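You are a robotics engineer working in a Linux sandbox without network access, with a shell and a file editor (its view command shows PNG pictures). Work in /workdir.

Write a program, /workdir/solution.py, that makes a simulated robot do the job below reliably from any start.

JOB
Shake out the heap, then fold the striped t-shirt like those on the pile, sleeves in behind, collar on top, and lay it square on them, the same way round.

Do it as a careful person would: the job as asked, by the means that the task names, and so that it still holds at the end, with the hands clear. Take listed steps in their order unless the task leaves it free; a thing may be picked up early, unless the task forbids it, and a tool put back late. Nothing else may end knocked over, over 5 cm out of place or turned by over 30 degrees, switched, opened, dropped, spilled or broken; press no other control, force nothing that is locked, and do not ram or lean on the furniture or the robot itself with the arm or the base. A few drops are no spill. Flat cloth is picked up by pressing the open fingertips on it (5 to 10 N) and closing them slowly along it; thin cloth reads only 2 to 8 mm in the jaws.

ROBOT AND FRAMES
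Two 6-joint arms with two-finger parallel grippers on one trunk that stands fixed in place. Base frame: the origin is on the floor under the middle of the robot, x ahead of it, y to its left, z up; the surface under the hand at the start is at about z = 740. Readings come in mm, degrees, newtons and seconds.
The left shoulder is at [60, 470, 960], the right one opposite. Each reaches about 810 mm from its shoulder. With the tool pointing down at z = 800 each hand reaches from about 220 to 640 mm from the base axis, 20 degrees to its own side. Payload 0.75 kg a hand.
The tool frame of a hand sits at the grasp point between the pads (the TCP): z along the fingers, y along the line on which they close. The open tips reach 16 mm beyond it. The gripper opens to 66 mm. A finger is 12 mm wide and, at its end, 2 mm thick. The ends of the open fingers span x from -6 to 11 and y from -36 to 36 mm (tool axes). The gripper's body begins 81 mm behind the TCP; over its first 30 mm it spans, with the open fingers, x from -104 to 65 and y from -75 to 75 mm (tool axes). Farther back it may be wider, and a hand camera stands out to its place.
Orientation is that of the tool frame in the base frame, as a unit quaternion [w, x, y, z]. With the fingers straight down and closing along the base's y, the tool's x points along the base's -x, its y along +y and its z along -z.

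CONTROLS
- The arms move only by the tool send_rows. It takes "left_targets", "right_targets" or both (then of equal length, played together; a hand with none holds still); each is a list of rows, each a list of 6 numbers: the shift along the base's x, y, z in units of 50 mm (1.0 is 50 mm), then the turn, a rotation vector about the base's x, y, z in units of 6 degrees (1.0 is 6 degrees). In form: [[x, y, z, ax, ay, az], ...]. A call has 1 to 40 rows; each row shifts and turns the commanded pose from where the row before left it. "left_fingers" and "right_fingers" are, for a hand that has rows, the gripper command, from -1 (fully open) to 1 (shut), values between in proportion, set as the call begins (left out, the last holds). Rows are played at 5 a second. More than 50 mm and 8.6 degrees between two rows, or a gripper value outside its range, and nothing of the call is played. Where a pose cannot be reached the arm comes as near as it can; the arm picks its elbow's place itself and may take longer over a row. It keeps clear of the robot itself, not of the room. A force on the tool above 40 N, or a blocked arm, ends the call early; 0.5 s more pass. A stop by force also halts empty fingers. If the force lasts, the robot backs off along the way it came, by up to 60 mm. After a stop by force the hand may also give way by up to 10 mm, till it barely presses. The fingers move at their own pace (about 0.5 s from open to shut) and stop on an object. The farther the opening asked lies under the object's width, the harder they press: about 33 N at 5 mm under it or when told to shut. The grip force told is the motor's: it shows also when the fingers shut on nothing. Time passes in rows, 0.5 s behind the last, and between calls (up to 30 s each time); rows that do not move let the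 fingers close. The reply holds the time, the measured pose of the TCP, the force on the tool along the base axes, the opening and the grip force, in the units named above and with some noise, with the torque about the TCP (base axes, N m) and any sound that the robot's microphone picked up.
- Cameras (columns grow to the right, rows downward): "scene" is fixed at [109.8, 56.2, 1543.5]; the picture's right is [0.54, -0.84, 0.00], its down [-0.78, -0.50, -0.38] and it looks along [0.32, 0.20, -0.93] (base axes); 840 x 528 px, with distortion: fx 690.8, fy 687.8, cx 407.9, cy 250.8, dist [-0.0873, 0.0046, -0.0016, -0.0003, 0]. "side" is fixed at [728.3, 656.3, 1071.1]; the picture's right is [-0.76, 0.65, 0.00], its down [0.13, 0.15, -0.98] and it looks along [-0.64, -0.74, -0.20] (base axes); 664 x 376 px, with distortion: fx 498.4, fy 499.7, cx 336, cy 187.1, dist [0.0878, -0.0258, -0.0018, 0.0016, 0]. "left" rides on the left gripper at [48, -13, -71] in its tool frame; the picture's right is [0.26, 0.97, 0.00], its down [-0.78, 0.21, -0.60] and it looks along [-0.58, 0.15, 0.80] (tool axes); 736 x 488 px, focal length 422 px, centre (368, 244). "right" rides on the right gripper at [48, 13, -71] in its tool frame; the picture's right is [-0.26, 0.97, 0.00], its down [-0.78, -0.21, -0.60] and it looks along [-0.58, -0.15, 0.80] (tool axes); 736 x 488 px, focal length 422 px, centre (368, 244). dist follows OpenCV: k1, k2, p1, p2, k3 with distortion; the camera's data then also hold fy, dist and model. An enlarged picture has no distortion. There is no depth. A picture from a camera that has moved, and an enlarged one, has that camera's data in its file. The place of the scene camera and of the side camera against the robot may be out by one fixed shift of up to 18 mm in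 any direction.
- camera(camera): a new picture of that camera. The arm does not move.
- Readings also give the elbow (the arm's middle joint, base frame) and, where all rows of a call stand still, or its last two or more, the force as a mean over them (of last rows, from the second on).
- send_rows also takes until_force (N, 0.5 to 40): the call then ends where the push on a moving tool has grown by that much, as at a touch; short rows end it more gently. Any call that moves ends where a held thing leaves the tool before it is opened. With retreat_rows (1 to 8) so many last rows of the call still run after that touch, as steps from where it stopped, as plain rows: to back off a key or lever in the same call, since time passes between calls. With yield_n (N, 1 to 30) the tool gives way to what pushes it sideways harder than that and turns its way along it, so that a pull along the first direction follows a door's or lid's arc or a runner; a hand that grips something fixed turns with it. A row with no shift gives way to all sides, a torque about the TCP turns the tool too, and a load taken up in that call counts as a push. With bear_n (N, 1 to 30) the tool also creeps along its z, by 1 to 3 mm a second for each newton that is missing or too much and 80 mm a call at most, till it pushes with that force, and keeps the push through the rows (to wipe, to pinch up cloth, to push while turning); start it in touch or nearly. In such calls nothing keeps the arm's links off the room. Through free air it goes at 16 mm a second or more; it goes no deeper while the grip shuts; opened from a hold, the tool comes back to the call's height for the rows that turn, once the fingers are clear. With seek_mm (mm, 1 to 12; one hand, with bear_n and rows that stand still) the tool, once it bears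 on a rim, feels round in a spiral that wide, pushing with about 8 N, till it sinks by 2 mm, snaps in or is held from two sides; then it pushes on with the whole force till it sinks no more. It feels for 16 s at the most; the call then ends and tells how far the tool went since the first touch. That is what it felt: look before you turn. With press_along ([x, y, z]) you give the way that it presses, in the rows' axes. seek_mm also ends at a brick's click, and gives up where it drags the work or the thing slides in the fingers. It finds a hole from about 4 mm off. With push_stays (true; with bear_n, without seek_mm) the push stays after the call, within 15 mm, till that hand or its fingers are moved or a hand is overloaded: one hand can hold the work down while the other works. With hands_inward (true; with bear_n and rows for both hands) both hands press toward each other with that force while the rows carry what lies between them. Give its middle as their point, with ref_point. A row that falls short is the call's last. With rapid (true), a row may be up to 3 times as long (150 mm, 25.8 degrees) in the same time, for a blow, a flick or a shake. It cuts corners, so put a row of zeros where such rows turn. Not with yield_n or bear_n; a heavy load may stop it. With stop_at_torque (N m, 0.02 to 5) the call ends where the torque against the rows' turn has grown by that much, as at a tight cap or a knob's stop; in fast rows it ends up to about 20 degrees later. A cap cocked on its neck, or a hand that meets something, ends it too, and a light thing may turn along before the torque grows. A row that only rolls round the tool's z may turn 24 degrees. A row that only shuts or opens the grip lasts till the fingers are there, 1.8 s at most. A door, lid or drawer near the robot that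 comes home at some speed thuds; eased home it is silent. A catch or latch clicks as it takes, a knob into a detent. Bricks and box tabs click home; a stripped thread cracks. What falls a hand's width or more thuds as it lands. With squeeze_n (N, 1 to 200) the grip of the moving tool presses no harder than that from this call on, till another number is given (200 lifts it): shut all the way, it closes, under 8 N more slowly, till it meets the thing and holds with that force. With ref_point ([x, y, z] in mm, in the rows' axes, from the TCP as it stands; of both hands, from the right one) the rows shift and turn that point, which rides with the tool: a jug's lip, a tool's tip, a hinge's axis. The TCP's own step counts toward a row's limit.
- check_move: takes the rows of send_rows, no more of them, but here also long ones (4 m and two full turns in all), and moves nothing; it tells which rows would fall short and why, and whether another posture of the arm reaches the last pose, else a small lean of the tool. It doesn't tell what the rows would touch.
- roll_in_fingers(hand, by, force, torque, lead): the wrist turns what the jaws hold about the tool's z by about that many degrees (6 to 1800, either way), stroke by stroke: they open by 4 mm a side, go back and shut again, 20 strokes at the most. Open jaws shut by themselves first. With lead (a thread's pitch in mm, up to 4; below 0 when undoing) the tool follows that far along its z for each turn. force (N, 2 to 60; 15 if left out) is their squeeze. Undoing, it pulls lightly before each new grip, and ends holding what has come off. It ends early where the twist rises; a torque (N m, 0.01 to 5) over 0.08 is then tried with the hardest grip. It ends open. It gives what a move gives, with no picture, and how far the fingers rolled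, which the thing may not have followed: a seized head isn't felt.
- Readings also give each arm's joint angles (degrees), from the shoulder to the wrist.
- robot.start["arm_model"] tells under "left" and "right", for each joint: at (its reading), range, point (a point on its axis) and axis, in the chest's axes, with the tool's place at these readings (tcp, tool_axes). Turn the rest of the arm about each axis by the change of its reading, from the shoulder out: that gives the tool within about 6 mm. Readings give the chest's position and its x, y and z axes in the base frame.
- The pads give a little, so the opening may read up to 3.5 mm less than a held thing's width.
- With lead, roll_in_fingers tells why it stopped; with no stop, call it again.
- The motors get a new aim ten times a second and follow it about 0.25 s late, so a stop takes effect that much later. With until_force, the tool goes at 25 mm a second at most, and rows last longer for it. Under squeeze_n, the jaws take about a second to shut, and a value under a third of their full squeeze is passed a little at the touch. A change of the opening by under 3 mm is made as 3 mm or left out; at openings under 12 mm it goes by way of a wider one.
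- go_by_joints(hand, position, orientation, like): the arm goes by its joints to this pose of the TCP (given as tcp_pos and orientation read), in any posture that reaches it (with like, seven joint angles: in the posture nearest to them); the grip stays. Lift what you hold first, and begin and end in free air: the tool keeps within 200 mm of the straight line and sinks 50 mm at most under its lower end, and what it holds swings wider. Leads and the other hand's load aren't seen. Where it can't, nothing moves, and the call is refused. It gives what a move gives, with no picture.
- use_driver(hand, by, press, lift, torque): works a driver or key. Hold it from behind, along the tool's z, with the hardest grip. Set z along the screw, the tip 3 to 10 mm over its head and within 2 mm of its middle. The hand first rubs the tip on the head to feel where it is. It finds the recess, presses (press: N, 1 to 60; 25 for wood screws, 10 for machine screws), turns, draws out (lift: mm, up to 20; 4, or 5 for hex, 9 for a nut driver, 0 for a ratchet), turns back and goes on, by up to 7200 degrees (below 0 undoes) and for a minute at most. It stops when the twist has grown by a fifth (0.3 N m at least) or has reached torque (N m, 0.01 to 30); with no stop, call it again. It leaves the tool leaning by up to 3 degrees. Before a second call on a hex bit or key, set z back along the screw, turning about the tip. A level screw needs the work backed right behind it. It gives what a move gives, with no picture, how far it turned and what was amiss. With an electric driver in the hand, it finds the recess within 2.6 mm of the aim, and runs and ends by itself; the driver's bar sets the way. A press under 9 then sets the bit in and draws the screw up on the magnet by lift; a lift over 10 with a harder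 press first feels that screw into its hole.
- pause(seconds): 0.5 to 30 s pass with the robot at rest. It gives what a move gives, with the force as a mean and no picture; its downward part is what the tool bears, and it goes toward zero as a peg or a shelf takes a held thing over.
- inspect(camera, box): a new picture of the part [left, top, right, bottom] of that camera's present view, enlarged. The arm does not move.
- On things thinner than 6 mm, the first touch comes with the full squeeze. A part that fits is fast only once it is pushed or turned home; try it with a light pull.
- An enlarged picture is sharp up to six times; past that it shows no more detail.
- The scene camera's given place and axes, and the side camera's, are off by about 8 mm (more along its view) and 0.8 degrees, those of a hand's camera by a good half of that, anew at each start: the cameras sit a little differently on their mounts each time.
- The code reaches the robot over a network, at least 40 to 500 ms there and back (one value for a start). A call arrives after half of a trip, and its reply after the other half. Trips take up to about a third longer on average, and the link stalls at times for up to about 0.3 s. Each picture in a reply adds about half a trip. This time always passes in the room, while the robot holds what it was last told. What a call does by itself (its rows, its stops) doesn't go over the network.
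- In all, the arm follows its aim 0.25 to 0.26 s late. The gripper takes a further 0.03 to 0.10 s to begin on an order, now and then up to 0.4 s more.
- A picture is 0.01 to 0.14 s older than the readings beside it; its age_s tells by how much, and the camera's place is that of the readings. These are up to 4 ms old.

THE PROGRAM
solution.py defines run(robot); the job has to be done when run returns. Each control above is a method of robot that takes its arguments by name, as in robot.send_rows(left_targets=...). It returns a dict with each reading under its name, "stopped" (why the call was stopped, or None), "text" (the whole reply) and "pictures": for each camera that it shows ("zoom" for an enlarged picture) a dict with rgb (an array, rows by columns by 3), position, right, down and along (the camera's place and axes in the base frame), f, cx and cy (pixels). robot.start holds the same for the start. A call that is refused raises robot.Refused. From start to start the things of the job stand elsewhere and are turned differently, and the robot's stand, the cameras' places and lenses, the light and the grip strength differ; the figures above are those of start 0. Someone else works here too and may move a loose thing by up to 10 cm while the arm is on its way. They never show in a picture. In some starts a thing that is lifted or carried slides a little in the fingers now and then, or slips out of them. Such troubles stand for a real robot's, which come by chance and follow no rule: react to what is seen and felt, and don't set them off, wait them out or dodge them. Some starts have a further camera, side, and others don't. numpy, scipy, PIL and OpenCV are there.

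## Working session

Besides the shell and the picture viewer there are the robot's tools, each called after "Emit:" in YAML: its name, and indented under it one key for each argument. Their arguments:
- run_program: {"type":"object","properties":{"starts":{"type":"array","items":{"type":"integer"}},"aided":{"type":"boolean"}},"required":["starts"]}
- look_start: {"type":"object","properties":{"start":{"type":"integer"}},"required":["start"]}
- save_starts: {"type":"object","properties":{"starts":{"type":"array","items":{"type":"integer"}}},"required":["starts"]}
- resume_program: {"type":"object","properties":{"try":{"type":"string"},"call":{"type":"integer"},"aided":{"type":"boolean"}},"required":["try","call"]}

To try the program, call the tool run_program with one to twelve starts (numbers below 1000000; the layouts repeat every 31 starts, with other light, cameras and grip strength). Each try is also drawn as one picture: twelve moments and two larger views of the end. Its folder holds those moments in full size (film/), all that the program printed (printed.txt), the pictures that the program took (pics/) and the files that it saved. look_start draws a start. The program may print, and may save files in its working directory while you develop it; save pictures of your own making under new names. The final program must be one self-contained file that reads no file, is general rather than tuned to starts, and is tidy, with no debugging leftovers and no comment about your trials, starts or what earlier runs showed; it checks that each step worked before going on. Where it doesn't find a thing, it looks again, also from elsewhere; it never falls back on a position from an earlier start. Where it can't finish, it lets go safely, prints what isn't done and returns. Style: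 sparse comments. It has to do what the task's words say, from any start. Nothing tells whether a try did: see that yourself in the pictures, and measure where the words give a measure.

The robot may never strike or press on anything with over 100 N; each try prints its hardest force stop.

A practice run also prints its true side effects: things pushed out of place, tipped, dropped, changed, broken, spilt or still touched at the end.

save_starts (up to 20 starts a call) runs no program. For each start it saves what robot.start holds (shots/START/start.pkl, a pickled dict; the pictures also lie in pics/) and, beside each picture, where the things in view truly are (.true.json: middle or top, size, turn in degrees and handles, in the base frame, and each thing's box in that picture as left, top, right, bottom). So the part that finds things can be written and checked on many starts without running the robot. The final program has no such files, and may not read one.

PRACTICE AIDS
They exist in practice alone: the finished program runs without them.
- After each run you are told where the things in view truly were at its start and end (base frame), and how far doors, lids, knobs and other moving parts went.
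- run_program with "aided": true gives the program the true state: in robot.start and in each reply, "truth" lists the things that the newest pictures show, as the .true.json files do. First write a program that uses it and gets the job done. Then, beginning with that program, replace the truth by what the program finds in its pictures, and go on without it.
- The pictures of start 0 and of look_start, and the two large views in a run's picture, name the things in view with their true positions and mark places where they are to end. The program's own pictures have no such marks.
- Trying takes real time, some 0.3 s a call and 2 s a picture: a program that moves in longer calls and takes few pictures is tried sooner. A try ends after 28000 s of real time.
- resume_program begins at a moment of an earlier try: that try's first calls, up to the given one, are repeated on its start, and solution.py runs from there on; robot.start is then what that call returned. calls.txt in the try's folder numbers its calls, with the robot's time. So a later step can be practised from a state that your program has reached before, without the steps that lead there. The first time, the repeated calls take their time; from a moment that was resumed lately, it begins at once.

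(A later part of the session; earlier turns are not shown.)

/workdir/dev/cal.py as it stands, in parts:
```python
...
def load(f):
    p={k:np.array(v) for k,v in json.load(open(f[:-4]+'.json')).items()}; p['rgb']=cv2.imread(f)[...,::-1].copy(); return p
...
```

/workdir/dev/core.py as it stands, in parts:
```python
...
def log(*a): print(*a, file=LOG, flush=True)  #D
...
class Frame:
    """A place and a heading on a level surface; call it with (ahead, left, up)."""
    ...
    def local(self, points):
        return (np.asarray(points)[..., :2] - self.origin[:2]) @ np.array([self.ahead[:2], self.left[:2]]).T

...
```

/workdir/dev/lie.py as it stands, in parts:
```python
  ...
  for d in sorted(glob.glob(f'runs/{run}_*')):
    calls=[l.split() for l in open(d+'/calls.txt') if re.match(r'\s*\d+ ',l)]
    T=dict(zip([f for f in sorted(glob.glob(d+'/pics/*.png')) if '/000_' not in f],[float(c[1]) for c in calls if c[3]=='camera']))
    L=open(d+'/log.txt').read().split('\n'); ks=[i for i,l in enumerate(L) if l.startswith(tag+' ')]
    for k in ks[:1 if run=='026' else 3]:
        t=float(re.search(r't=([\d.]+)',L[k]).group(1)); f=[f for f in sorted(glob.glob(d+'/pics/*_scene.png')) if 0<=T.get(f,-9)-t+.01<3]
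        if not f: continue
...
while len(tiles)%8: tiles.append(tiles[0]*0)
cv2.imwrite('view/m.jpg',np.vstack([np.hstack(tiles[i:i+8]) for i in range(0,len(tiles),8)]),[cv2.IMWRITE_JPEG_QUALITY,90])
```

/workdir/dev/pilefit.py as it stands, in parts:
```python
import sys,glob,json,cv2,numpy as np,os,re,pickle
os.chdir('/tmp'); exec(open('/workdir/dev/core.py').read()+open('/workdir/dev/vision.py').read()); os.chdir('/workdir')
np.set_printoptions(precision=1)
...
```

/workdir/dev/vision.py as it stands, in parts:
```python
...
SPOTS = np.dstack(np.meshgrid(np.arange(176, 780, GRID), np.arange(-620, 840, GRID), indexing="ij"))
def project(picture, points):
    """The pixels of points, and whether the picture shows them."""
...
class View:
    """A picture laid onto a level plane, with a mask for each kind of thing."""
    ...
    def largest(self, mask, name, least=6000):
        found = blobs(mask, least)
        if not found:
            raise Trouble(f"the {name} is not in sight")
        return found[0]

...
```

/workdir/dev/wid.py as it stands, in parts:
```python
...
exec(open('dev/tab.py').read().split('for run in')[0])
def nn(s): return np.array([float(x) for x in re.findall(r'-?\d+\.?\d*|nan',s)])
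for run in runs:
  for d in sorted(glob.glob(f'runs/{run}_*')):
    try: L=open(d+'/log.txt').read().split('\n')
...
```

Emit:
run_program:
  starts: [178,181,182,183,184,185,187,189,190,193,197,198]

```text
start 178: the program ran to its end; ended at 212 s after 95 calls; force stops 0; side effects: none; picture: runs/030_start178/film.png
truly, at the start (base frame, mm): striped t-shirt middle [480.0, 105.0, 772.0], its own corners (two of the hem, then the upper outer ends) [[402.0, 93.0, 741.0], [473.0, 108.0, 741.0], [539.0, 11.0, 741.0], [418.0, 176.0, 741.0]], the middle of its top edge [566.0, 90.0, 745.0], 21% lying open; folded red t-shirt middle [366.0, 518.0, 801.0], turned -118.0 degrees; yo-yo middle [240.0, -220.0, 755.0], turned 90.0 degrees; folded grey t-shirt middle [365.0, 516.0, 780.0], turned -117.0 degrees; folded yellow t-shirt middle [369.0, 517.0, 759.0], turned -119.0 degrees; t-shirt board middle [369.0, 516.0, 744.0], turned -118.0 degrees; green shorts middle [423.0, -319.0, 768.0], its own corners (two of the hem, then the upper outer ends) [[378.0, -302.0, 741.0], [404.0, -411.0, 741.0], [454.0, -372.0, 743.0], [471.0, -335.0, 741.0]], the middle of its top edge [543.0, -329.0, 756.0], 25% lying open; whistle middle [213.0, -341.0, 749.0], turned -98.0 degrees
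truly, at the end (base frame, mm): striped t-shirt middle [378.0, 531.0, 829.0], its own corners (two of the hem, then the upper outer ends) [[440.0, 509.0, 826.0], [415.0, 425.0, 815.0], [384.0, 501.0, 819.0], [390.0, 496.0, 838.0]], the middle of its top edge [483.0, 488.0, 821.0], 27% lying open; folded red t-shirt middle [387.0, 509.0, 801.0], turned -123.0 degrees; folded grey t-shirt middle [390.0, 508.0, 780.0], turned -122.0 degrees; folded yellow t-shirt middle [394.0, 508.0, 759.0], turned -123.0 degrees; t-shirt board middle [396.0, 508.0, 744.0], turned -123.0 degrees; green shorts middle [423.0, -319.0, 768.0], its own corners (two of the hem, then the upper outer ends) [[378.0, -302.0, 741.0], [404.0, -411.0, 741.0], [454.0, -372.0, 743.0], [471.0, -335.0, 741.0]], the middle of its top edge [543.0, -329.0, 756.0], 25% lying open; whistle middle [213.0, -341.0, 749.0], turned -98.0 degrees
Not done: the shirt is on the pile, but not square with its edges.

start 181: the program ran to its end; ended at 286 s after 130 calls; force stops 1, the hardest at 40 N; side effects: none; picture: runs/030_start181/film.png
truly, at the start (base frame, mm): striped t-shirt middle [454.0, 227.0, 772.0], its own corners (two of the hem, then the upper outer ends) [[377.0, 206.0, 741.0], [447.0, 229.0, 741.0], [522.0, 140.0, 741.0], [385.0, 291.0, 741.0]], the middle of its top edge [541.0, 221.0, 745.0], 20% lying open; folded red t-shirt middle [361.0, 568.0, 801.0], turned -74.0 degrees; folded grey t-shirt middle [367.0, 566.0, 780.0], turned -74.0 degrees; yo-yo middle [240.0, -170.0, 755.0], turned 90.0 degrees; folded yellow t-shirt middle [363.0, 568.0, 759.0], turned -75.0 degrees; t-shirt board middle [364.0, 568.0, 744.0], turned -74.0 degrees; green shorts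 middle [423.0, -269.0, 768.0], its own corners (two of the hem, then the upper outer ends) [[377.0, -252.0, 741.0], [404.0, -361.0, 741.0], [454.0, -322.0, 743.0], [471.0, -285.0, 741.0]], the middle of its top edge [543.0, -280.0, 756.0], 25% lying open; whistle middle [213.0, -291.0, 749.0], turned -98.0 degrees
truly, at the end (base frame, mm): striped t-shirt middle [335.0, 580.0, 832.0], its own corners (two of the hem, then the upper outer ends) [[398.0, 606.0, 851.0], [419.0, 579.0, 831.0], [380.0, 581.0, 841.0], [359.0, 602.0, 843.0]], the middle of its top edge [429.0, 607.0, 817.0], 24% lying open; folded red t-shirt middle [354.0, 583.0, 801.0], turned -74.0 degrees; folded grey t-shirt middle [363.0, 583.0, 780.0], turned -73.0 degrees; folded yellow t-shirt middle [359.0, 586.0, 759.0], turned -74.0 degrees; t-shirt board middle [361.0, 584.0, 744.0], turned -73.0 degrees; green shorts middle [423.0, -269.0, 768.0], its own corners (two of the hem, then the upper outer ends) [[377.0, -252.0, 741.0], [404.0, -361.0, 741.0], [454.0, -322.0, 743.0], [471.0, -285.0, 741.0]], the middle of its top edge [543.0, -280.0, 756.0], 25% lying open
make_room: a move was cut short (stopped in row 14 (right hand): the arm was blocked; the commanded pose is now the measured one)
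shake_out: a move was cut short (stopped in row 5 (right hand): the force on the tool passed its limit at 40 N (the readings are from after the stop); the commanded pose is now the measured one)
Not done: the shirt is on the pile, but not square with its edges.

start 182: the program ran to its end; ended at 246 s after 98 calls; force stops 0; side effects: none; picture: runs/030_start182/film.png
truly, at the start (base frame, mm): striped t-shirt middle [453.0, 12.0, 772.0], its own corners (two of the hem, then the upper outer ends) [[374.0, 21.0, 741.0], [447.0, 16.0, 741.0], [484.0, -94.0, 741.0], [412.0, 97.0, 741.0]], the middle of its top edge [531.0, -25.0, 745.0], 20% lying open; yo-yo middle [240.0, -320.0, 755.0], turned 90.0 degrees; folded red t-shirt middle [395.0, 439.0, 801.0], turned -65.0 degrees; folded grey t-shirt middle [400.0, 432.0, 780.0], turned -65.0 degrees; folded yellow t-shirt middle [397.0, 440.0, 759.0], turned -66.0 degrees; t-shirt board middle [398.0, 440.0, 744.0], turned -66.0 degrees
truly, at the end (base frame, mm): striped t-shirt middle [385.0, 420.0, 827.0], its own corners (two of the hem, then the upper outer ends) [[441.0, 460.0, 822.0], [479.0, 434.0, 816.0], [422.0, 459.0, 833.0], [411.0, 460.0, 832.0]], the middle of its top edge [478.0, 464.0, 816.0], 27% lying open; folded red t-shirt middle [382.0, 422.0, 801.0], turned -64.0 degrees; folded grey t-shirt middle [389.0, 417.0, 780.0], turned -63.0 degrees; folded yellow t-shirt middle [386.0, 426.0, 759.0], turned -65.0 degrees; t-shirt board middle [386.0, 426.0, 744.0], turned -64.0 degrees; green shorts middle [423.0, -419.0, 768.0], its own corners (two of the hem, then the upper outer ends) [[377.0, -402.0, 741.0], [404.0, -511.0, 741.0], [454.0, -472.0, 743.0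], [471.0, -435.0, 741.0]], the middle of its top edge [543.0, -430.0, 756.0], 25% lying open; whistle middle [213.0, -441.0, 749.0], turned -98.0 degrees; yo-yo middle [240.0, -320.0, 755.0], turned 90.0 degrees

start 183: the program ran to its end; ended at 270 s after 117 calls; force stops 0; side effects: none; picture: runs/030_start183/film.png
truly, at the start (base frame, mm): striped t-shirt middle [456.0, -15.0, 772.0], its own corners (two of the hem, then the upper outer ends) [[377.0, -16.0, 741.0], [450.0, -11.0, 741.0], [501.0, -116.0, 741.0], [405.0, 65.0, 741.0]], the middle of its top edge [539.0, -41.0, 745.0], 21% lying open; yo-yo middle [240.0, -320.0, 755.0], turned 90.0 degrees; folded red t-shirt middle [333.0, 418.0, 801.0], turned -61.0 degrees; folded grey t-shirt middle [338.0, 411.0, 780.0], turned -60.0 degrees; folded yellow t-shirt middle [335.0, 419.0, 759.0], turned -62.0 degrees; t-shirt board middle [336.0, 419.0, 744.0], turned -61.0 degrees; green shorts middle [423.0, -419.0, 768.0], its own corners (two of the hem, then the upper outer ends) [[377.0, -402.0, 741.0], [404.0, -511.0, 741.0], [454.0, -472.0, 743.0], [471.0, -435.0, 741.0]], the middle of its top edge [543.0, -430.0, 756.0], 25% lying open; whistle middle [213.0, -441.0, 749.0], turned -98.0 degrees
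truly, at the end (base frame, mm): striped t-shirt middle [314.0, 416.0, 831.0], its own corners (two of the hem, then the upper outer ends) [[400.0, 499.0, 820.0], [398.0, 417.0, 812.0], [336.0, 413.0, 834.0], [334.0, 441.0, 834.0]], the middle of its top edge [413.0, 451.0, 826.0], 24% lying open; folded red t-shirt middle [327.0, 429.0, 801.0], turned -62.0 degrees; folded grey t-shirt middle [332.0, 423.0, 780.0], turned -61.0 degrees; folded yellow t-shirt middle [328.0, 432.0, 759.0], turned -63.0 degrees; t-shirt board middle [324.0, 432.0, 744.0], turned -63.0 degrees; green shorts middle [423.0, -419.0, 768.0], its own corners (two of the hem, then the upper outer ends) [[377.0, -402.0, 741.0], [404.0, -511.0, 741.0], [454.0, -472.0, 743.0], [471.0, -435.0, 741.0]], the middle of its top edge [543.0, -430.0, 756.0], 25% lying open; whistle middle [213.0, -441.0, 749.0], turned -98.0 degrees; yo-yo middle [240.0, -320.0, 755.0], turned 90.0 degrees
stack: a move was cut short (out of reach)

start 184: the program ran to its end; ended at 247 s after 104 calls; force stops 0; side effects: none; picture: runs/030_start184/film.png
truly, at the start (base frame, mm): striped t-shirt middle [475.0, -153.0, 772.0], its own corners (two of the hem, then the upper outer ends) [[397.0, -141.0, 741.0], [469.0, -148.0, 741.0], [502.0, -260.0, 741.0], [438.0, -66.0, 741.0]], the middle of its top edge [552.0, -194.0, 745.0], 21% lying open; folded red t-shirt middle [402.0, 305.0, 801.0], turned -84.0 degrees; folded grey t-shirt middle [408.0, 306.0, 780.0], turned -83.0 degrees; folded yellow t-shirt middle [404.0, 306.0, 759.0], turned -85.0 degrees; t-shirt board middle [405.0, 305.0, 744.0], turned -84.0 degrees; yo-yo middle [290.0, -470.0, 755.0], turned 90.0 degrees
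truly, at the end (base frame, mm): striped t-shirt middle [386.0, 301.0, 829.0], its own corners (two of the hem, then the upper outer ends) [[456.0, 307.0, 824.0], [421.0, 233.0, 813.0], [416.0, 316.0, 819.0], [431.0, 293.0, 836.0]], the middle of its top edge [508.0, 310.0, 812.0], 28% lying open; whistle middle [263.0, -591.0, 749.0], turned -98.0 degrees; yo-yo middle [290.0, -470.0, 755.0], turned 90.0 degrees; green shorts middle [473.0, -569.0, 768.0], its own corners (two of the hem, then the upper outer ends) [[428.0, -552.0, 741.0], [454.0, -661.0, 741.0], [504.0, -622.0, 743.0], [521.0, -585.0, 741.0]], the middle of its top edge [593.0, -579.0, 756.0], 25% lying open; folded red t-shirt middle [390.0, 302.0, 801.0], turned -79.0 degrees; folded grey t-shirt middle [398.0, 304.0, 780.0], turned -79.0 degrees; folded yellow t-shirt middle [395.0, 303.0, 759.0], turned -81.0 degrees; t-shirt board middle [395.0, 303.0, 744.0], turned -79.0 degrees
Not done: the shirt is on the pile, but not square with its edges.

start 185: the program ran to its end; ended at 247 s after 106 calls; force stops 1, the hardest at 40 N; side effects: none; picture: runs/030_start185/film.png
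truly, at the start (base frame, mm): striped t-shirt middle [431.0, 184.0, 772.0], its own corners (two of the hem, then the upper outer ends) [[356.0, 209.0, 741.0], [426.0, 190.0, 741.0], [440.0, 74.0, 741.0], [409.0, 276.0, 741.0]], the middle of its top edge [500.0, 131.0, 745.0], 21% lying open; yo-yo middle [240.0, -220.0, 755.0], turned 90.0 degrees; green shorts middle [423.0, -319.0, 768.0], its own corners (two of the hem, then the upper outer ends) [[378.0, -302.0, 741.0], [404.0, -411.0, 741.0], [454.0, -372.0, 743.0], [471.0, -335.0, 741.0]], the middle of its top edge [543.0, -329.0, 756.0], 25% lying open; folded red t-shirt middle [320.0, 524.0, 801.0], turned -101.0 degrees; folded grey t-shirt middle [323.0, 511.0, 780.0], turned -100.0 degrees; folded yellow t-shirt middle [323.0, 524.0, 759.0], turned -102.0 degrees; whistle middle [213.0, -341.0, 749.0], turned -98.0 degrees; t-shirt board middle [323.0, 522.0, 744.0], turned -101.0 degrees
truly, at the end (base frame, mm): striped t-shirt middle [318.0, 529.0, 829.0], its own corners (two of the hem, then the upper outer ends) [[394.0, 511.0, 813.0], [374.0, 433.0, 815.0], [366.0, 492.0, 833.0], [346.0, 530.0, 828.0]], the middle of its top edge [446.0, 517.0, 821.0], 28% lying open; folded red t-shirt middle [335.0, 534.0, 801.0], turned -103.0 degrees; folded grey t-shirt middle [339.0, 525.0, 780.0], turned -101.0 degrees; folded yellow t-shirt middle [340.0, 536.0, 759.0], turned -103.0 degrees; t-shirt board middle [340.0, 532.0, 744.0], turned -102.0 degrees; green shorts middle [423.0, -319.0, 768.0], its own corners (two of the hem, then the upper outer ends) [[378.0, -302.0, 741.0], [404.0, -411.0, 741.0], [454.0, -372.0, 743.0], [471.0, -335.0, 741.0]], the middle of its top edge [543.0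, -329.0, 756.0], 25% lying open; whistle middle [213.0, -341.0, 749.0], turned -98.0 degrees
fetch_pile: a move was cut short (stopped in row 24 (left hand): the force on the tool passed its limit at 40 N (the readings are from after the stop); the commanded pose is now the measured one)

start 187: the program ran to its end; ended at 238 s after 99 calls; force stops 0; side effects: none; picture: runs/030_start187/film.png
truly, at the start (base frame, mm): striped t-shirt middle [457.0, -31.0, 772.0], its own corners (two of the hem, then the upper outer ends) [[379.0, -47.0, 741.0], [450.0, -29.0, 741.0], [519.0, -122.0, 741.0], [392.0, 37.0, 741.0]], the middle of its top edge [543.0, -43.0, 745.0], 20% lying open; folded red t-shirt middle [328.0, 321.0, 801.0], turned -112.0 degrees; folded grey t-shirt middle [328.0, 316.0, 780.0], turned -111.0 degrees; folded yellow t-shirt middle [331.0, 320.0, 759.0], turned -113.0 degrees; t-shirt board middle [331.0, 319.0, 744.0], turned -112.0 degrees; yo-yo middle [240.0, -420.0, 755.0], turned 90.0 degrees
truly, at the end (base frame, mm): striped t-shirt middle [308.0, 334.0, 828.0], its own corners (two of the hem, then the upper outer ends) [[369.0, 324.0, 816.0], [330.0, 303.0, 828.0], [337.0, 287.0, 817.0], [339.0, 316.0, 823.0]], the middle of its top edge [426.0, 291.0, 813.0], 28% lying open; green shorts middle [423.0, -519.0, 768.0], its own corners (two of the hem, then the upper outer ends) [[377.0, -502.0, 741.0], [404.0, -611.0, 741.0], [454.0, -572.0, 743.0], [471.0, -535.0, 741.0]], the middle of its top edge [543.0, -530.0, 756.0], 25% lying open; folded red t-shirt middle [330.0, 325.0, 801.0], turned -111.0 degrees; yo-yo middle [240.0, -420.0, 755.0], turned 90.0 degrees; folded grey t-shirt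 middle [331.0, 321.0, 780.0], turned -111.0 degrees; folded yellow t-shirt middle [334.0, 325.0, 759.0], turned -112.0 degrees; t-shirt board middle [334.0, 326.0, 744.0], turned -111.0 degrees

start 189: the program ran to its end; ended at 245 s after 104 calls; force stops 0; side effects: none; picture: runs/030_start189/film.png
truly, at the start (base frame, mm): striped t-shirt middle [446.0, -142.0, 772.0], its own corners (two of the hem, then the upper outer ends) [[367.0, -148.0, 741.0], [439.0, -139.0, 741.0], [496.0, -241.0, 741.0], [390.0, -66.0, 741.0]], the middle of its top edge [530.0, -164.0, 745.0], 21% lying open; yo-yo middle [290.0, -470.0, 755.0], turned 90.0 degrees; folded red t-shirt middle [420.0, 318.0, 801.0], turned -109.0 degrees; folded grey t-shirt middle [421.0, 311.0, 780.0], turned -108.0 degrees; folded yellow t-shirt middle [423.0, 318.0, 759.0], turned -110.0 degrees; t-shirt board middle [423.0, 316.0, 744.0], turned -109.0 degrees
truly, at the end (base frame, mm): striped t-shirt middle [421.0, 310.0, 828.0], its own corners (two of the hem, then the upper outer ends) [[482.0, 299.0, 818.0], [460.0, 243.0, 828.0], [461.0, 280.0, 813.0], [444.0, 296.0, 841.0]], the middle of its top edge [530.0, 239.0, 813.0], 29% lying open; yo-yo middle [290.0, -470.0, 755.0], turned 90.0 degrees; green shorts middle [473.0, -569.0, 768.0], its own corners (two of the hem, then the upper outer ends) [[428.0, -552.0, 741.0], [454.0, -661.0, 741.0], [504.0, -622.0, 743.0], [521.0, -585.0, 741.0]], the middle of its top edge [593.0, -579.0, 756.0], 25% lying open; folded red t-shirt middle [442.0, 309.0, 801.0], turned -114.0 degrees; folded grey t-shirt middle [445.0, 306.0, 780.0], turned -113.0 degrees; folded yellow t-shirt middle [447.0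, 308.0, 759.0], turned -114.0 degrees; t-shirt board middle [449.0, 307.0, 744.0], turned -113.0 degrees

start 190: the program ran to its end; ended at 195 s after 123 calls; force stops 8, the hardest at 40 N; side effects: none; picture: runs/030_start190/film.png
truly, at the start (base frame, mm): striped t-shirt middle [432.0, 158.0, 772.0], its own corners (two of the hem, then the upper outer ends) [[355.0, 141.0, 741.0], [425.0, 160.0, 741.0], [497.0, 68.0, 741.0], [366.0, 225.0, 741.0]], the middle of its top edge [519.0, 149.0, 745.0], 20% lying open; yo-yo middle [240.0, -270.0, 755.0], turned 90.0 degrees; folded red t-shirt middle [385.0, 489.0, 801.0], turned -106.0 degrees; folded grey t-shirt middle [387.0, 480.0, 780.0], turned -105.0 degrees; folded yellow t-shirt middle [388.0, 489.0, 759.0], turned -107.0 degrees; green shorts middle [423.0, -369.0, 768.0], its own corners (two of the hem, then the upper outer ends) [[377.0, -352.0, 741.0], [404.0, -461.0, 741.0], [454.0, -422.0, 743.0], [471.0, -385.0, 741.0]], the middle of its top edge [543.0, -380.0, 756.0], 25% lying open; t-shirt board middle [388.0, 487.0, 744.0], turned -106.0 degrees; whistle middle [213.0, -391.0, 749.0], turned -98.0 degrees
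truly, at the end (base frame, mm): striped t-shirt middle [432.0, 158.0, 772.0], its own corners (two of the hem, then the upper outer ends) [[355.0, 141.0, 741.0], [425.0, 160.0, 741.0], [497.0, 68.0, 741.0], [366.0, 225.0, 741.0]], the middle of its top edge [519.0, 149.0, 745.0], 20% lying open; folded red t-shirt middle [385.0, 489.0, 801.0], turned -106.0 degrees; folded grey t-shirt middle [387.0, 480.0, 780.0], turned -105.0 degrees; folded yellow t-shirt middle [388.0, 489.0, 759.0], turned -107.0 degrees; t-shirt board middle [388.0, 487.0, 744.0], turned -106.0 degrees; green shorts middle [423.0, -369.0, 768.0], its own corners (two of the hem, then the upper outer ends) [[377.0, -352.0, 741.0], [404.0, -461.0, 741.0], [454.0, -422.0, 743.0], [471.0, -385.0, 741.0]], the middle of its top edge [543.0, -380.0, 756.0], 25% lying open; whistle middle [213.0, -391.0, 749.0], turned -98.0 degrees
shake_out: a move was cut short (out of reach)
shake_out: a move was cut short (stopped in row 6 (right hand): the force on the tool passed its limit at 40 N (the readings are from after the stop); the commanded pose is now the measured one)
shake_out: a move was cut short (stopped in row 5 (right hand): the force on the tool passed its limit at 40 N (the readings are from after the stop); the commanded pose is now the measured one)
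shake_out: a move was cut short (stopped in row 6 (right hand): the force on the tool passed its limit at 40 N (the readings are from after the stop); the commanded pose is now the measured one)
shake_out: a move was cut short (stopped in row 6 (right hand): the force on the tool passed its limit at 40 N (the readings are from after the stop); the commanded pose is now the measured one)
shake_out: a move was cut short (stopped in row 5 (right hand): the force on the tool passed its limit at 40 N (the readings are from after the stop); the commanded pose is now the measured one)
shake_out: a move was cut short (stopped in row 5 (right hand): the force on the tool passed its limit at 40 N (the readings are from after the stop); the commanded pose is now the measured one)
shake_out: a move was cut short (stopped in row 5 (right hand): the force on the tool passed its limit at 40 N (the readings are from after the stop); the commanded pose is now the measured one)
shake_out: a move was cut short (stopped in row 4 (right hand): the force on the tool passed its limit at 40 N (the readings are from after the stop); the commanded pose is now the measured one)
Not done: the shirt is not folded and on the pile.

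start 193: the program ran to its end; ended at 254 s after 110 calls; force stops 0; side effects: none; picture: runs/030_start193/film.png
truly, at the start (base frame, mm): striped t-shirt middle [498.0, -82.0, 772.0], its own corners (two of the hem, then the upper outer ends) [[419.0, -89.0, 741.0], [491.0, -78.0, 741.0], [551.0, -178.0, 741.0], [440.0, -7.0, 741.0]], the middle of its top edge [582.0, -101.0, 745.0], 20% lying open; folded red t-shirt middle [373.0, 262.0, 801.0], turned -90.0 degrees; folded grey t-shirt middle [379.0, 259.0, 780.0], turned -89.0 degrees; folded yellow t-shirt middle [376.0, 263.0, 759.0], turned -90.0 degrees; t-shirt board middle [376.0, 262.0, 744.0], turned -90.0 degrees; yo-yo middle [290.0, -470.0, 755.0], turned 90.0 degrees
truly, at the end (base frame, mm): striped t-shirt middle [358.0, 264.0, 830.0], its own corners (two of the hem, then the upper outer ends) [[442.0, 272.0, 817.0], [424.0, 230.0, 813.0], [419.0, 222.0, 819.0], [400.0, 258.0, 826.0]], the middle of its top edge [467.0, 265.0, 820.0], 26% lying open; yo-yo middle [290.0, -470.0, 755.0], turned 90.0 degrees; whistle middle [263.0, -591.0, 749.0], turned -98.0 degrees; green shorts middle [473.0, -569.0, 768.0], its own corners (two of the hem, then the upper outer ends) [[427.0, -552.0, 741.0], [454.0, -661.0, 741.0], [504.0, -622.0, 743.0], [521.0, -585.0, 741.0]], the middle of its top edge [593.0, -580.0, 756.0], 25% lying open; folded red t-shirt middle [363.0, 264.0, 801.0], turned -84.0 degrees; folded grey t-shirt middle [371.0, 264.0, 780.0], turned -84.0 degrees; folded yellow t-shirt middle [367.0, 264.0, 759.0], turned -85.0 degrees; t-shirt board middle [368.0, 264.0, 744.0], turned -85.0 degrees

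start 197: the program ran to its end; ended at 221 s after 91 calls; force stops 0; side effects: none; picture: runs/030_start197/film.png
truly, at the start (base frame, mm): striped t-shirt middle [429.0, 143.0, 772.0], its own corners (two of the hem, then the upper outer ends) [[355.0, 171.0, 741.0], [425.0, 149.0, 741.0], [435.0, 33.0, 741.0], [410.0, 236.0, 741.0]], the middle of its top edge [497.0, 89.0, 745.0], 21% lying open; yo-yo middle [240.0, -170.0, 755.0], turned 90.0 degrees; folded red t-shirt middle [325.0, 598.0, 801.0], turned -94.0 degrees; green shorts middle [423.0, -269.0, 768.0], its own corners (two of the hem, then the upper outer ends) [[377.0, -252.0, 741.0], [404.0, -361.0, 741.0], [454.0, -322.0, 743.0], [471.0, -285.0, 741.0]], the middle of its top edge [543.0, -280.0, 756.0], 25% lying open; whistle middle [213.0, -291.0, 749.0], turned -98.0 degrees; folded grey t-shirt middle [328.0, 590.0, 780.0], turned -94.0 degrees; folded yellow t-shirt middle [327.0, 598.0, 759.0], turned -95.0 degrees; t-shirt board middle [328.0, 597.0, 744.0], turned -95.0 degrees
truly, at the end (base frame, mm): striped t-shirt middle [332.0, 589.0, 829.0], its own corners (two of the hem, then the upper outer ends) [[409.0, 632.0, 823.0], [408.0, 555.0, 816.0], [408.0, 576.0, 826.0], [355.0, 589.0, 837.0]], the middle of its top edge [449.0, 620.0, 809.0], 28% lying open; folded red t-shirt middle [327.0, 596.0, 801.0], turned -90.0 degrees; folded grey t-shirt middle [336.0, 594.0, 780.0], turned -89.0 degrees; folded yellow t-shirt middle [333.0, 597.0, 759.0], turned -90.0 degrees; t-shirt board middle [333.0, 595.0, 744.0], turned -90.0 degrees
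Not done: the shirt is on the pile, but not square with its edges.

start 198: the program ran to its end; ended at 196 s after 87 calls; force stops 0; side effects: none; picture: runs/030_start198/film.png
truly, at the start (base frame, mm): striped t-shirt middle [440.0, -25.0, 772.0], its own corners (two of the hem, then the upper outer ends) [[369.0, -61.0, 741.0], [432.0, -25.0, 741.0], [525.0, -96.0, 741.0], [359.0, 23.0, 741.0]], the middle of its top edge [526.0, -12.0, 745.0], 20% lying open; folded red t-shirt middle [361.0, 336.0, 801.0], turned -114.0 degrees; folded grey t-shirt middle [361.0, 333.0, 780.0], turned -114.0 degrees; folded yellow t-shirt middle [364.0, 335.0, 759.0], turned -115.0 degrees; t-shirt board middle [364.0, 334.0, 744.0], turned -114.0 degrees; yo-yo middle [240.0, -420.0, 755.0], turned 90.0 degrees; green shorts middle [423.0, -519.0, 768.0], its own corners (two of the hem, then the upper outer ends) [[377.0, -502.0, 741.0], [404.0, -611.0, 741.0], [454.0, -572.0, 743.0], [471.0, -535.0, 741.0]], the middle of its top edge [543.0, -530.0, 756.0], 25% lying open
truly, at the end (base frame, mm): striped t-shirt middle [362.0, 342.0, 829.0], its own corners (two of the hem, then the upper outer ends) [[445.0, 349.0, 820.0], [417.0, 259.0, 819.0], [419.0, 326.0, 824.0], [372.0, 357.0, 826.0]], the middle of its top edge [470.0, 303.0, 813.0], 28% lying open; green shorts middle [423.0, -519.0, 768.0], its own corners (two of the hem, then the upper outer ends) [[377.0, -502.0, 741.0], [404.0, -611.0, 741.0], [454.0, -572.0, 743.0], [471.0, -535.0, 741.0]], the middle of its top edge [543.0, -530.0, 756.0], 25% lying open; folded red t-shirt middle [374.0, 333.0, 801.0], turned -112.0 degrees; whistle middle [213.0, -541.0, 749.0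], turned -98.0 degrees; yo-yo middle [240.0, -420.0, 755.0], turned 90.0 degrees; folded grey t-shirt middle [376.0, 329.0, 780.0], turned -111.0 degrees; folded yellow t-shirt middle [378.0, 333.0, 759.0], turned -113.0 degrees; t-shirt board middle [378.0, 331.0, 744.0], turned -112.0 degrees
Not done: the shirt is on the pile, but not square with its edges.
```

```bash
cd /workdir; f(){ sed -E 's/real=[0-9]+ //; s/np.float64//g; s/array//g' | cut -c1-210; }; echo 190; cat runs/030_start190/log.txt | f | head -18; echo 181; cat runs/030_start181/log.txt | f | head -22; echo 183; grep -B8 -A3 "TROUBLE" runs/030_start183/log.txt | f; cat > dev/lays.sh <<'E'
#!/bin/sh
for d in runs/$1_start*; do echo "== ${d#runs/*_start} $(grep -E "^  (aim|marks|back)|^BUNDLE" $d/log.txt | tr '\n' '|' | sed "s/  / /g; s/marks//g; s/'//g; s/left: /L/g; s/right: /R/g; s/collar: /C/g; s/|BUNDLE/\n   B/; s/back ([^)]*) off//g")"; done
E
chmod +x dev/lays.sh; dev/lays.sh 030
```

```text
190
  pile None (388,485 @-16.2) None
heap t=4.2 l:[ 331.  560. 1079.] e[ 1. -0. -1.] F[-0. -1. -2.] w66.1 r:[ 328. -557. 1087.] e[-2.  3.  7.] F[-8.  4. -7.] w66.1
  ends {'left': ([352., 234., 740.]), 'right': ([506.,  40., 740.])} ((-254.0), (386.0)) 30304
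  peek left [352. 234. 740.] [1. 2. 0.]
  peek right [506.  40. 740.] [ 5. 37.  0.]
!! t=10.9 l:[336. 250. 797.] e[-0.  1.  7.] F[ 2. -1.  5.] w66.1 r:[477.   3. 770.] e[ -3. -29.  39.] F[4. 1. 3.] w66.1
    ["right hand out of reach, approached as far as the arm can: row 2 (row 2: the arm can't take that pose from this posture; short by 7.0 mm and 7.0 degrees)"]
TROUBLE shake_out a move was cut short (out of reach)
heap t=23.9 l:[ 329.  560. 1078.] e[-1. -0. -2.] F[-2. -0. -1.] w45.1 r:[ 329. -560. 1077.] e[-1. -0. -3.] F[-6.  0. -4.] w45.1
  ends {'left': ([352., 234., 740.]), 'right': ([506.,  40., 740.])} ((-254.0), (386.0)) 30332
  peek left [352. 234. 740.] [1. 2. 0.]
  peek right [506.  40. 740.] [ 6. 44.  0.]
!! t=31.3 l:[336. 249. 791.] e[-0. -0.  1.] F[ 0.  1. -0.] w66.1 r:[485.  25. 757.] e[  3. -14.  27.] F[ 1. -1.  1.] w66.1
    ['stopped in row 6 (right hand): the force on the tool passed its limit at 40 N (the readings are from after the stop); the commanded pose is now the measured one']
TROUBLE shake_out a move was cut short (stopped in row 6 (right hand): the force on the tool passed its limit at 40 N (the readings are from after the stop); the commanded pose is now the measured one)
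!! t=36.1 l:[337. 248. 973.] e[ 0. -2. -7.] F[-0.  0. -8.] w45.1 r:[485.  26. 947.] e[  1.   1. -33.] F[ 2. -2. -8.] w45.1
    ["right hand out of reach, approached as far as the arm can: row 6 (row 6: the arm can't take that pose from this posture; short by 9.0 mm and 0.0 degrees)"]
heap t=45.2 l:[ 330.  559. 1079.] e[-0. -1. -1.] F[ 0. -1.  4.] w45.1 r:[ 330. -560. 1079.] e[-0.  0. -1.] F[-2.  2.  0.] w45.1
181
!! t=4.2 l:[ 333.  560. 1077.] e[ 3.  0. -3.] F[3. 2. 5.] w66.0 r:[ 416. -107. 1077.] e[ 86. 453.  -3.] F[-6. -9. -8.] w66.0
    ['stopped in row 14 (right hand): the arm was blocked; the commanded pose is now the measured one']
TROUBLE make_room a move was cut short (stopped in row 14 (right hand): the arm was blocked; the commanded pose is now the measured one)
!! t=7.0 l:[ 333.  560. 1076.] e[ 0. -0. -0.] F[-1. -0. -1.] w45.1 r:[ 416. -107. 1077.] e[ 0.  0. -0.] F[-6. -6. -6.] w45.1
    ['right hand out of reach, approached as far as the arm can: row 1 (row 1: joint 3, 5 at its end (1 is at the shoulder); short by 1.0 mm and 4.0 degrees)']
!! t=9.5 l:[ 332.  561. 1076.] e[ 2.  1. -4.] F[5. 2. 3.] w45.1 r:[ 416. -107. 1077.] e[ 86. 453.  -3.] F[-5. -4. -4.] w45.1
    ['right hand out of reach, approached as far as the arm can: row 1 (row 1: joint 3, 5 at its end (1 is at the shoulder); short by 42.0 mm and 0.0 degrees)']
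  pile None (378,582 @16.1) None
heap t=14.2 l:[ 331.  560. 1076.] e[ 1.  0. -4.] F[5. 2. 1.] w45.1 r:[ 333. -560. 1072.] e[ 3.  0. -8.] F[11. -3.  7.] w45.1
  ends {'left': ([384., 314., 740.]), 'right': ([552., 124., 740.])} ((-144.0), (488.0)) 32404
  grips {'left': (([535., 149., 740.]), (-55.92476135044255, 2))}
press t=18.6 l:[537. 150. 742.] e[2. 1. 9.] F[-2.  0. 16.] w39.8 r:[ 332. -560. 1072.] e[ 2.  0. -8.] F[ 9. -3.  4.] w45.1
shut t=24.3 l:[540. 150. 742.] e[4. 2. 9.] F[-10.   9.  13.] w4.8 r:[ 332. -560. 1072.] e[ 2. -0. -8.] F[ 8. -2.  3.] w45.1
  peek left [384. 314. 740.] [-17.  -8.   0.]
  peek right [507.  52. 740.] [-18.  48.   0.]
!! t=34.9 l:[368. 331. 791.] e[-2.  0.  1.] F[ 2. -1.  1.] w65.8 r:[470.  51. 775.] e[13. -6. 45.] F[ 2.  3. -1.] w66.0
    ['stopped in row 5 (right hand): the force on the tool passed its limit at 40 N (the readings are from after the stop); the commanded pose is now the measured one']
TROUBLE shake_out a move was cut short (stopped in row 5 (right hand): the force on the tool passed its limit at 40 N (the readings are from after the stop); the commanded pose is now the measured one)
!! t=43.8 l:[ 330.  560. 1078.] e[ 0. -0. -2.] F[ 3. -0.  5.] w44.9 r:[449. -51. 990.] e[119. 509. -90.] F[11. 11. -4.] w45.1
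    ["right hand out of reach, approached as far as the arm can: row 3 (row 3: the arm can't take that pose from this posture; short by 16.0 mm and 2.0 degrees)"]
heap t=47.3 l:[ 330.  560. 1077.] e[ 0. -0. -3.] F[ 2. -1.  4.] w44.9 r:[ 331. -560. 1069.] e[  1.  -0. -11.] F[ 2. -2. -6.] w45.1
  ends {'left': ([384., 314., 740.]), 'right': ([508.,  66., 740.])} ((-144.0), (488.0)) 34084
183
pushed t=122.1 l:[406. 332. 749.] e[1. 3. 3.] F[-11.   7.   9.] w65.8 r:[ 333. -558. 1083.] e[3. 2. 3.] F[ 4. -2. -2.] w21.8
  pile None (337,236 @0.2) None
  outline (647,-7 @-4.1) hem 224.0 last 526.0 [74. 75. 75. 75. nan] [-82. -84. -83. -83.  nan]
  grips {'left': (([425.,  63., 740.]), (85.90639941466844, -5)), 'right': (([418., -44., 740.]), (-94.09360058533156, -28))}
press t=134.0 l:[427.  60. 743.] e[ 2. -3. 10.] F[ 2. -2. 15.] w61.2 r:[418. -43. 746.] e[ 0.  1. 13.] F[4. 3. 7.] w61.8
shut t=139.5 l:[430.  60. 743.] e[ 5. -3. 10.] F[ 4. -2. 18.] w3.8 r:[419. -43. 745.] e[ 1.  1. 12.] F[4. 2. 8.] w6.7
!! t=141.1 l:[430.  59. 744.] e[ 5. -4. 11.] F[0. 1. 1.] w65.5 r:[419. -43. 745.] e[ 1.  1. 12.] F[3. 2. 8.] w6.7
    ["left hand out of reach, approached as far as the arm can: row 1 (row 1: the arm can't take that pose from this posture; short by 0.0 mm and 3.0 degrees)"]
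TROUBLE stack a move was cut short (out of reach)
  outline (663,-11 @-5.3) hem 240.0 last 526.0 [77. 79. 78. 25. nan] [-90. -90. -83. -97.  nan]
  grips {'left': (([443.,  63., 740.]), (84.70112869870323, -5)), 'right': (([433., -44., 740.]), (-95.29887130129677, -28))}
press t=159.7 l:[448.  61. 744.] e[ 5. -3. 11.] F[ 0.  1. 14.] w62.1 r:[436. -40. 745.] e[ 3.  4. 12.] F[-4. -5. 18.] w61.5
== 178  aim 0 0|  {L15, R-1, C31} end 102
   B (320,228 @-9.7) size [212. 197.] bare [0. 0.] [ 3. -0.] collar 71 55 fill 0.81|  [15. 1. 0.]|
== 181  aim 0 0|  {L-4, R-5} end 97
   B (323,220 @1.0) size [204. 185.] bare [0. 0.] [ 6. -0.] collar 63 11 fill 0.82|  [-14.  3.  0.]|
== 182  aim -18 0|  {L1, R-16, C-12} end 115| aim -17 8|  {L3, R-17, C-10} end 116
   B (414,217 @6.8) size [209. 204.] bare [-1. 0.] [-0. -0.] collar 76 -20 fill 0.86|  [ -7. -12.  0.]|
== 183  aim 0 0|  {L-15, R-3, C-10} end 93
   B (337,236 @0.2) size [210. 190.] bare [0. 0.] [-0. -0.] collar 58 -3 fill 0.82|  [-16. -17.  0.]|  [-7. 2. 0.]|
== 184  aim 0 0|  {L1, R-2, C-13} end 124
   B (332,199 @3.4) size [226. 188.] bare [0. 0.] [-0. -0.] collar 97 28 fill 0.79|  [-25.  5.  0.]|  [-8. -2. 0.]|
== 185  aim 0 0|  {L-2, R-8, C13} end 122
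   B (325,226 @-2.6) size [218. 187.] bare [0. 0.] [ 0. -0.] collar 78 23 fill 0.83|  [ 24. -12.  0.]|  [-2. 15. 0.]|
== 187  aim 0 0|  {L4, R13, C-1} end 112
   B (328,225 @-0.9) size [215. 190.] bare [0. 0.] [-0. -0.] collar 84 -24 fill 0.83|  [ 20. -15.  0.]|  [6. 9. 0.]|
== 189  aim 0 0|  {L-12, R-4, C-29} end 121
   B (327,210 @-7.0) size [227. 190.] bare [0. 0.] [-0. 2.] collar 106 -22 fill 0.87|  [ 13. -11.  0.]|
== 190 
== 193  aim 0 0|  {L0, R2, C-17} end 113
   B (338,223 @5.1) size [229. 194.] bare [0. 0.] [-0. -0.] collar 80 -11 fill 0.84|  [-7. 21. 0.]|  [-5. -3. 0.]|
== 197  aim 0 0|  {L-8, R-17, C4} end 127| aim 10 10|  {L-5, R-19, C10} end 131| aim 18 18|  {L1, R-18, C20} end 129
   B (320,249 @2.5) size [197. 193.] bare [-1. 0.] [-0. -0.] collar 68 36 fill 0.82|  [ 12. -14.  0.]|
== 198  aim 0 0|  {L7, R11, C22} end 115
   B (340,257 @-1.4) size [211. 200.] bare [0. 0.] [ 2. -0.] collar 94 39 fill 0.88|  [13. 10. 0.]|
```

```bash
cd /workdir; cat > dev/top.py <<'E'
"""top.py run: the left hand's picture of the bundle from above, rectified (1.25 mm a pixel), with the pile-sized box."""
import sys,glob,json,cv2,numpy as np,os,re
W=os.getcwd(); os.chdir('/tmp'); exec(open(W+'/dev/core.py').read()+open(W+'/dev/vision.py').read()); os.chdir(W)
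def nums(s): return np.array([float(x) for x in re.findall(r'-?\d+\.?\d*',s)])
tiles=[]
for run in sys.argv[1].split(','):
  for d in sorted(glob.glob(f'runs/{run}_*')):
    calls=[l.split() for l in open(d+'/calls.txt') if re.match(r'\s*\d+ ',l)]
    T=dict(zip([f for f in sorted(glob.glob(d+'/pics/*.png')) if '/000_' not in f],[float(c[1]) for c in calls if c[3]=='camera']))
    L=open(d+'/log.txt').read().split('\n'); B=[l for l in L if l.startswith('BUNDLE')]
    if not B: continue
    t=float(re.search(r't=([\d.]+)',[l for l in L if l.startswith('bundle ')][0]).group(1)); f=[f for f in sorted(glob.glob(d+'/pics/*_left.png')) if T.get(f,-9)>t][0]
    p={k:np.array(v) for k,v in json.load(open(f[:-4]+'.json')).items()}; p['rgb']=cv2.imread(f)[...,::-1]
    n=nums(B[0]); v=View(p,826); m=v.largest(v.shirt,'s'); loc=Frame((0,0),n[2]).local(SPOTS[m]); c=(loc.min(0)+loc.max(0))/2; pile=Frame(Frame((0,0),n[2])(*c),n[2])
    A,Bb=np.meshgrid(np.arange(165,-165,-1.25),np.arange(150,-150,-1.25),indexing='ij'); X=pile.origin+A[...,None]*pile.ahead+Bb[...,None]*pile.left; X[...,2]=826
    u,w,_=project(p,X); im=cv2.remap(cv2.imread(f),u.astype('f4'),w.astype('f4'),cv2.INTER_LINEAR); im=np.clip(im*(215/max(1,np.percentile(im,97))),0,255).astype('u1')
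    g=(((X[...,1]+620)/2).astype('f4'),((X[...,0]-176)/2).astype('f4'))
    for mk,col in ((m,(0,255,255)),(v.red,(255,0,255))): cv2.drawContours(im,cv2.findContours(cv2.remap(mk.astype('u1'),*g,cv2.INTER_NEAREST),cv2.RETR_LIST,cv2.CHAIN_APPROX_NONE)[0],-1,col,1)
    cv2.rectangle(im,(44,40),(196,224),(0,255,0),1); cv2.putText(im,d[5:].replace('_start',' '),(2,12),0,0.45,(0,0,0),1); tiles.append(im)
while len(tiles)%6: tiles.append(tiles[0]*0)
cv2.imwrite('view/m.jpg',np.vstack([np.hstack(tiles[i:i+6]) for i in range(0,len(tiles),6)]),[cv2.IMWRITE_JPEG_QUALITY,90])
E
python3 dev/top.py 030
```

```text
(no output)
```

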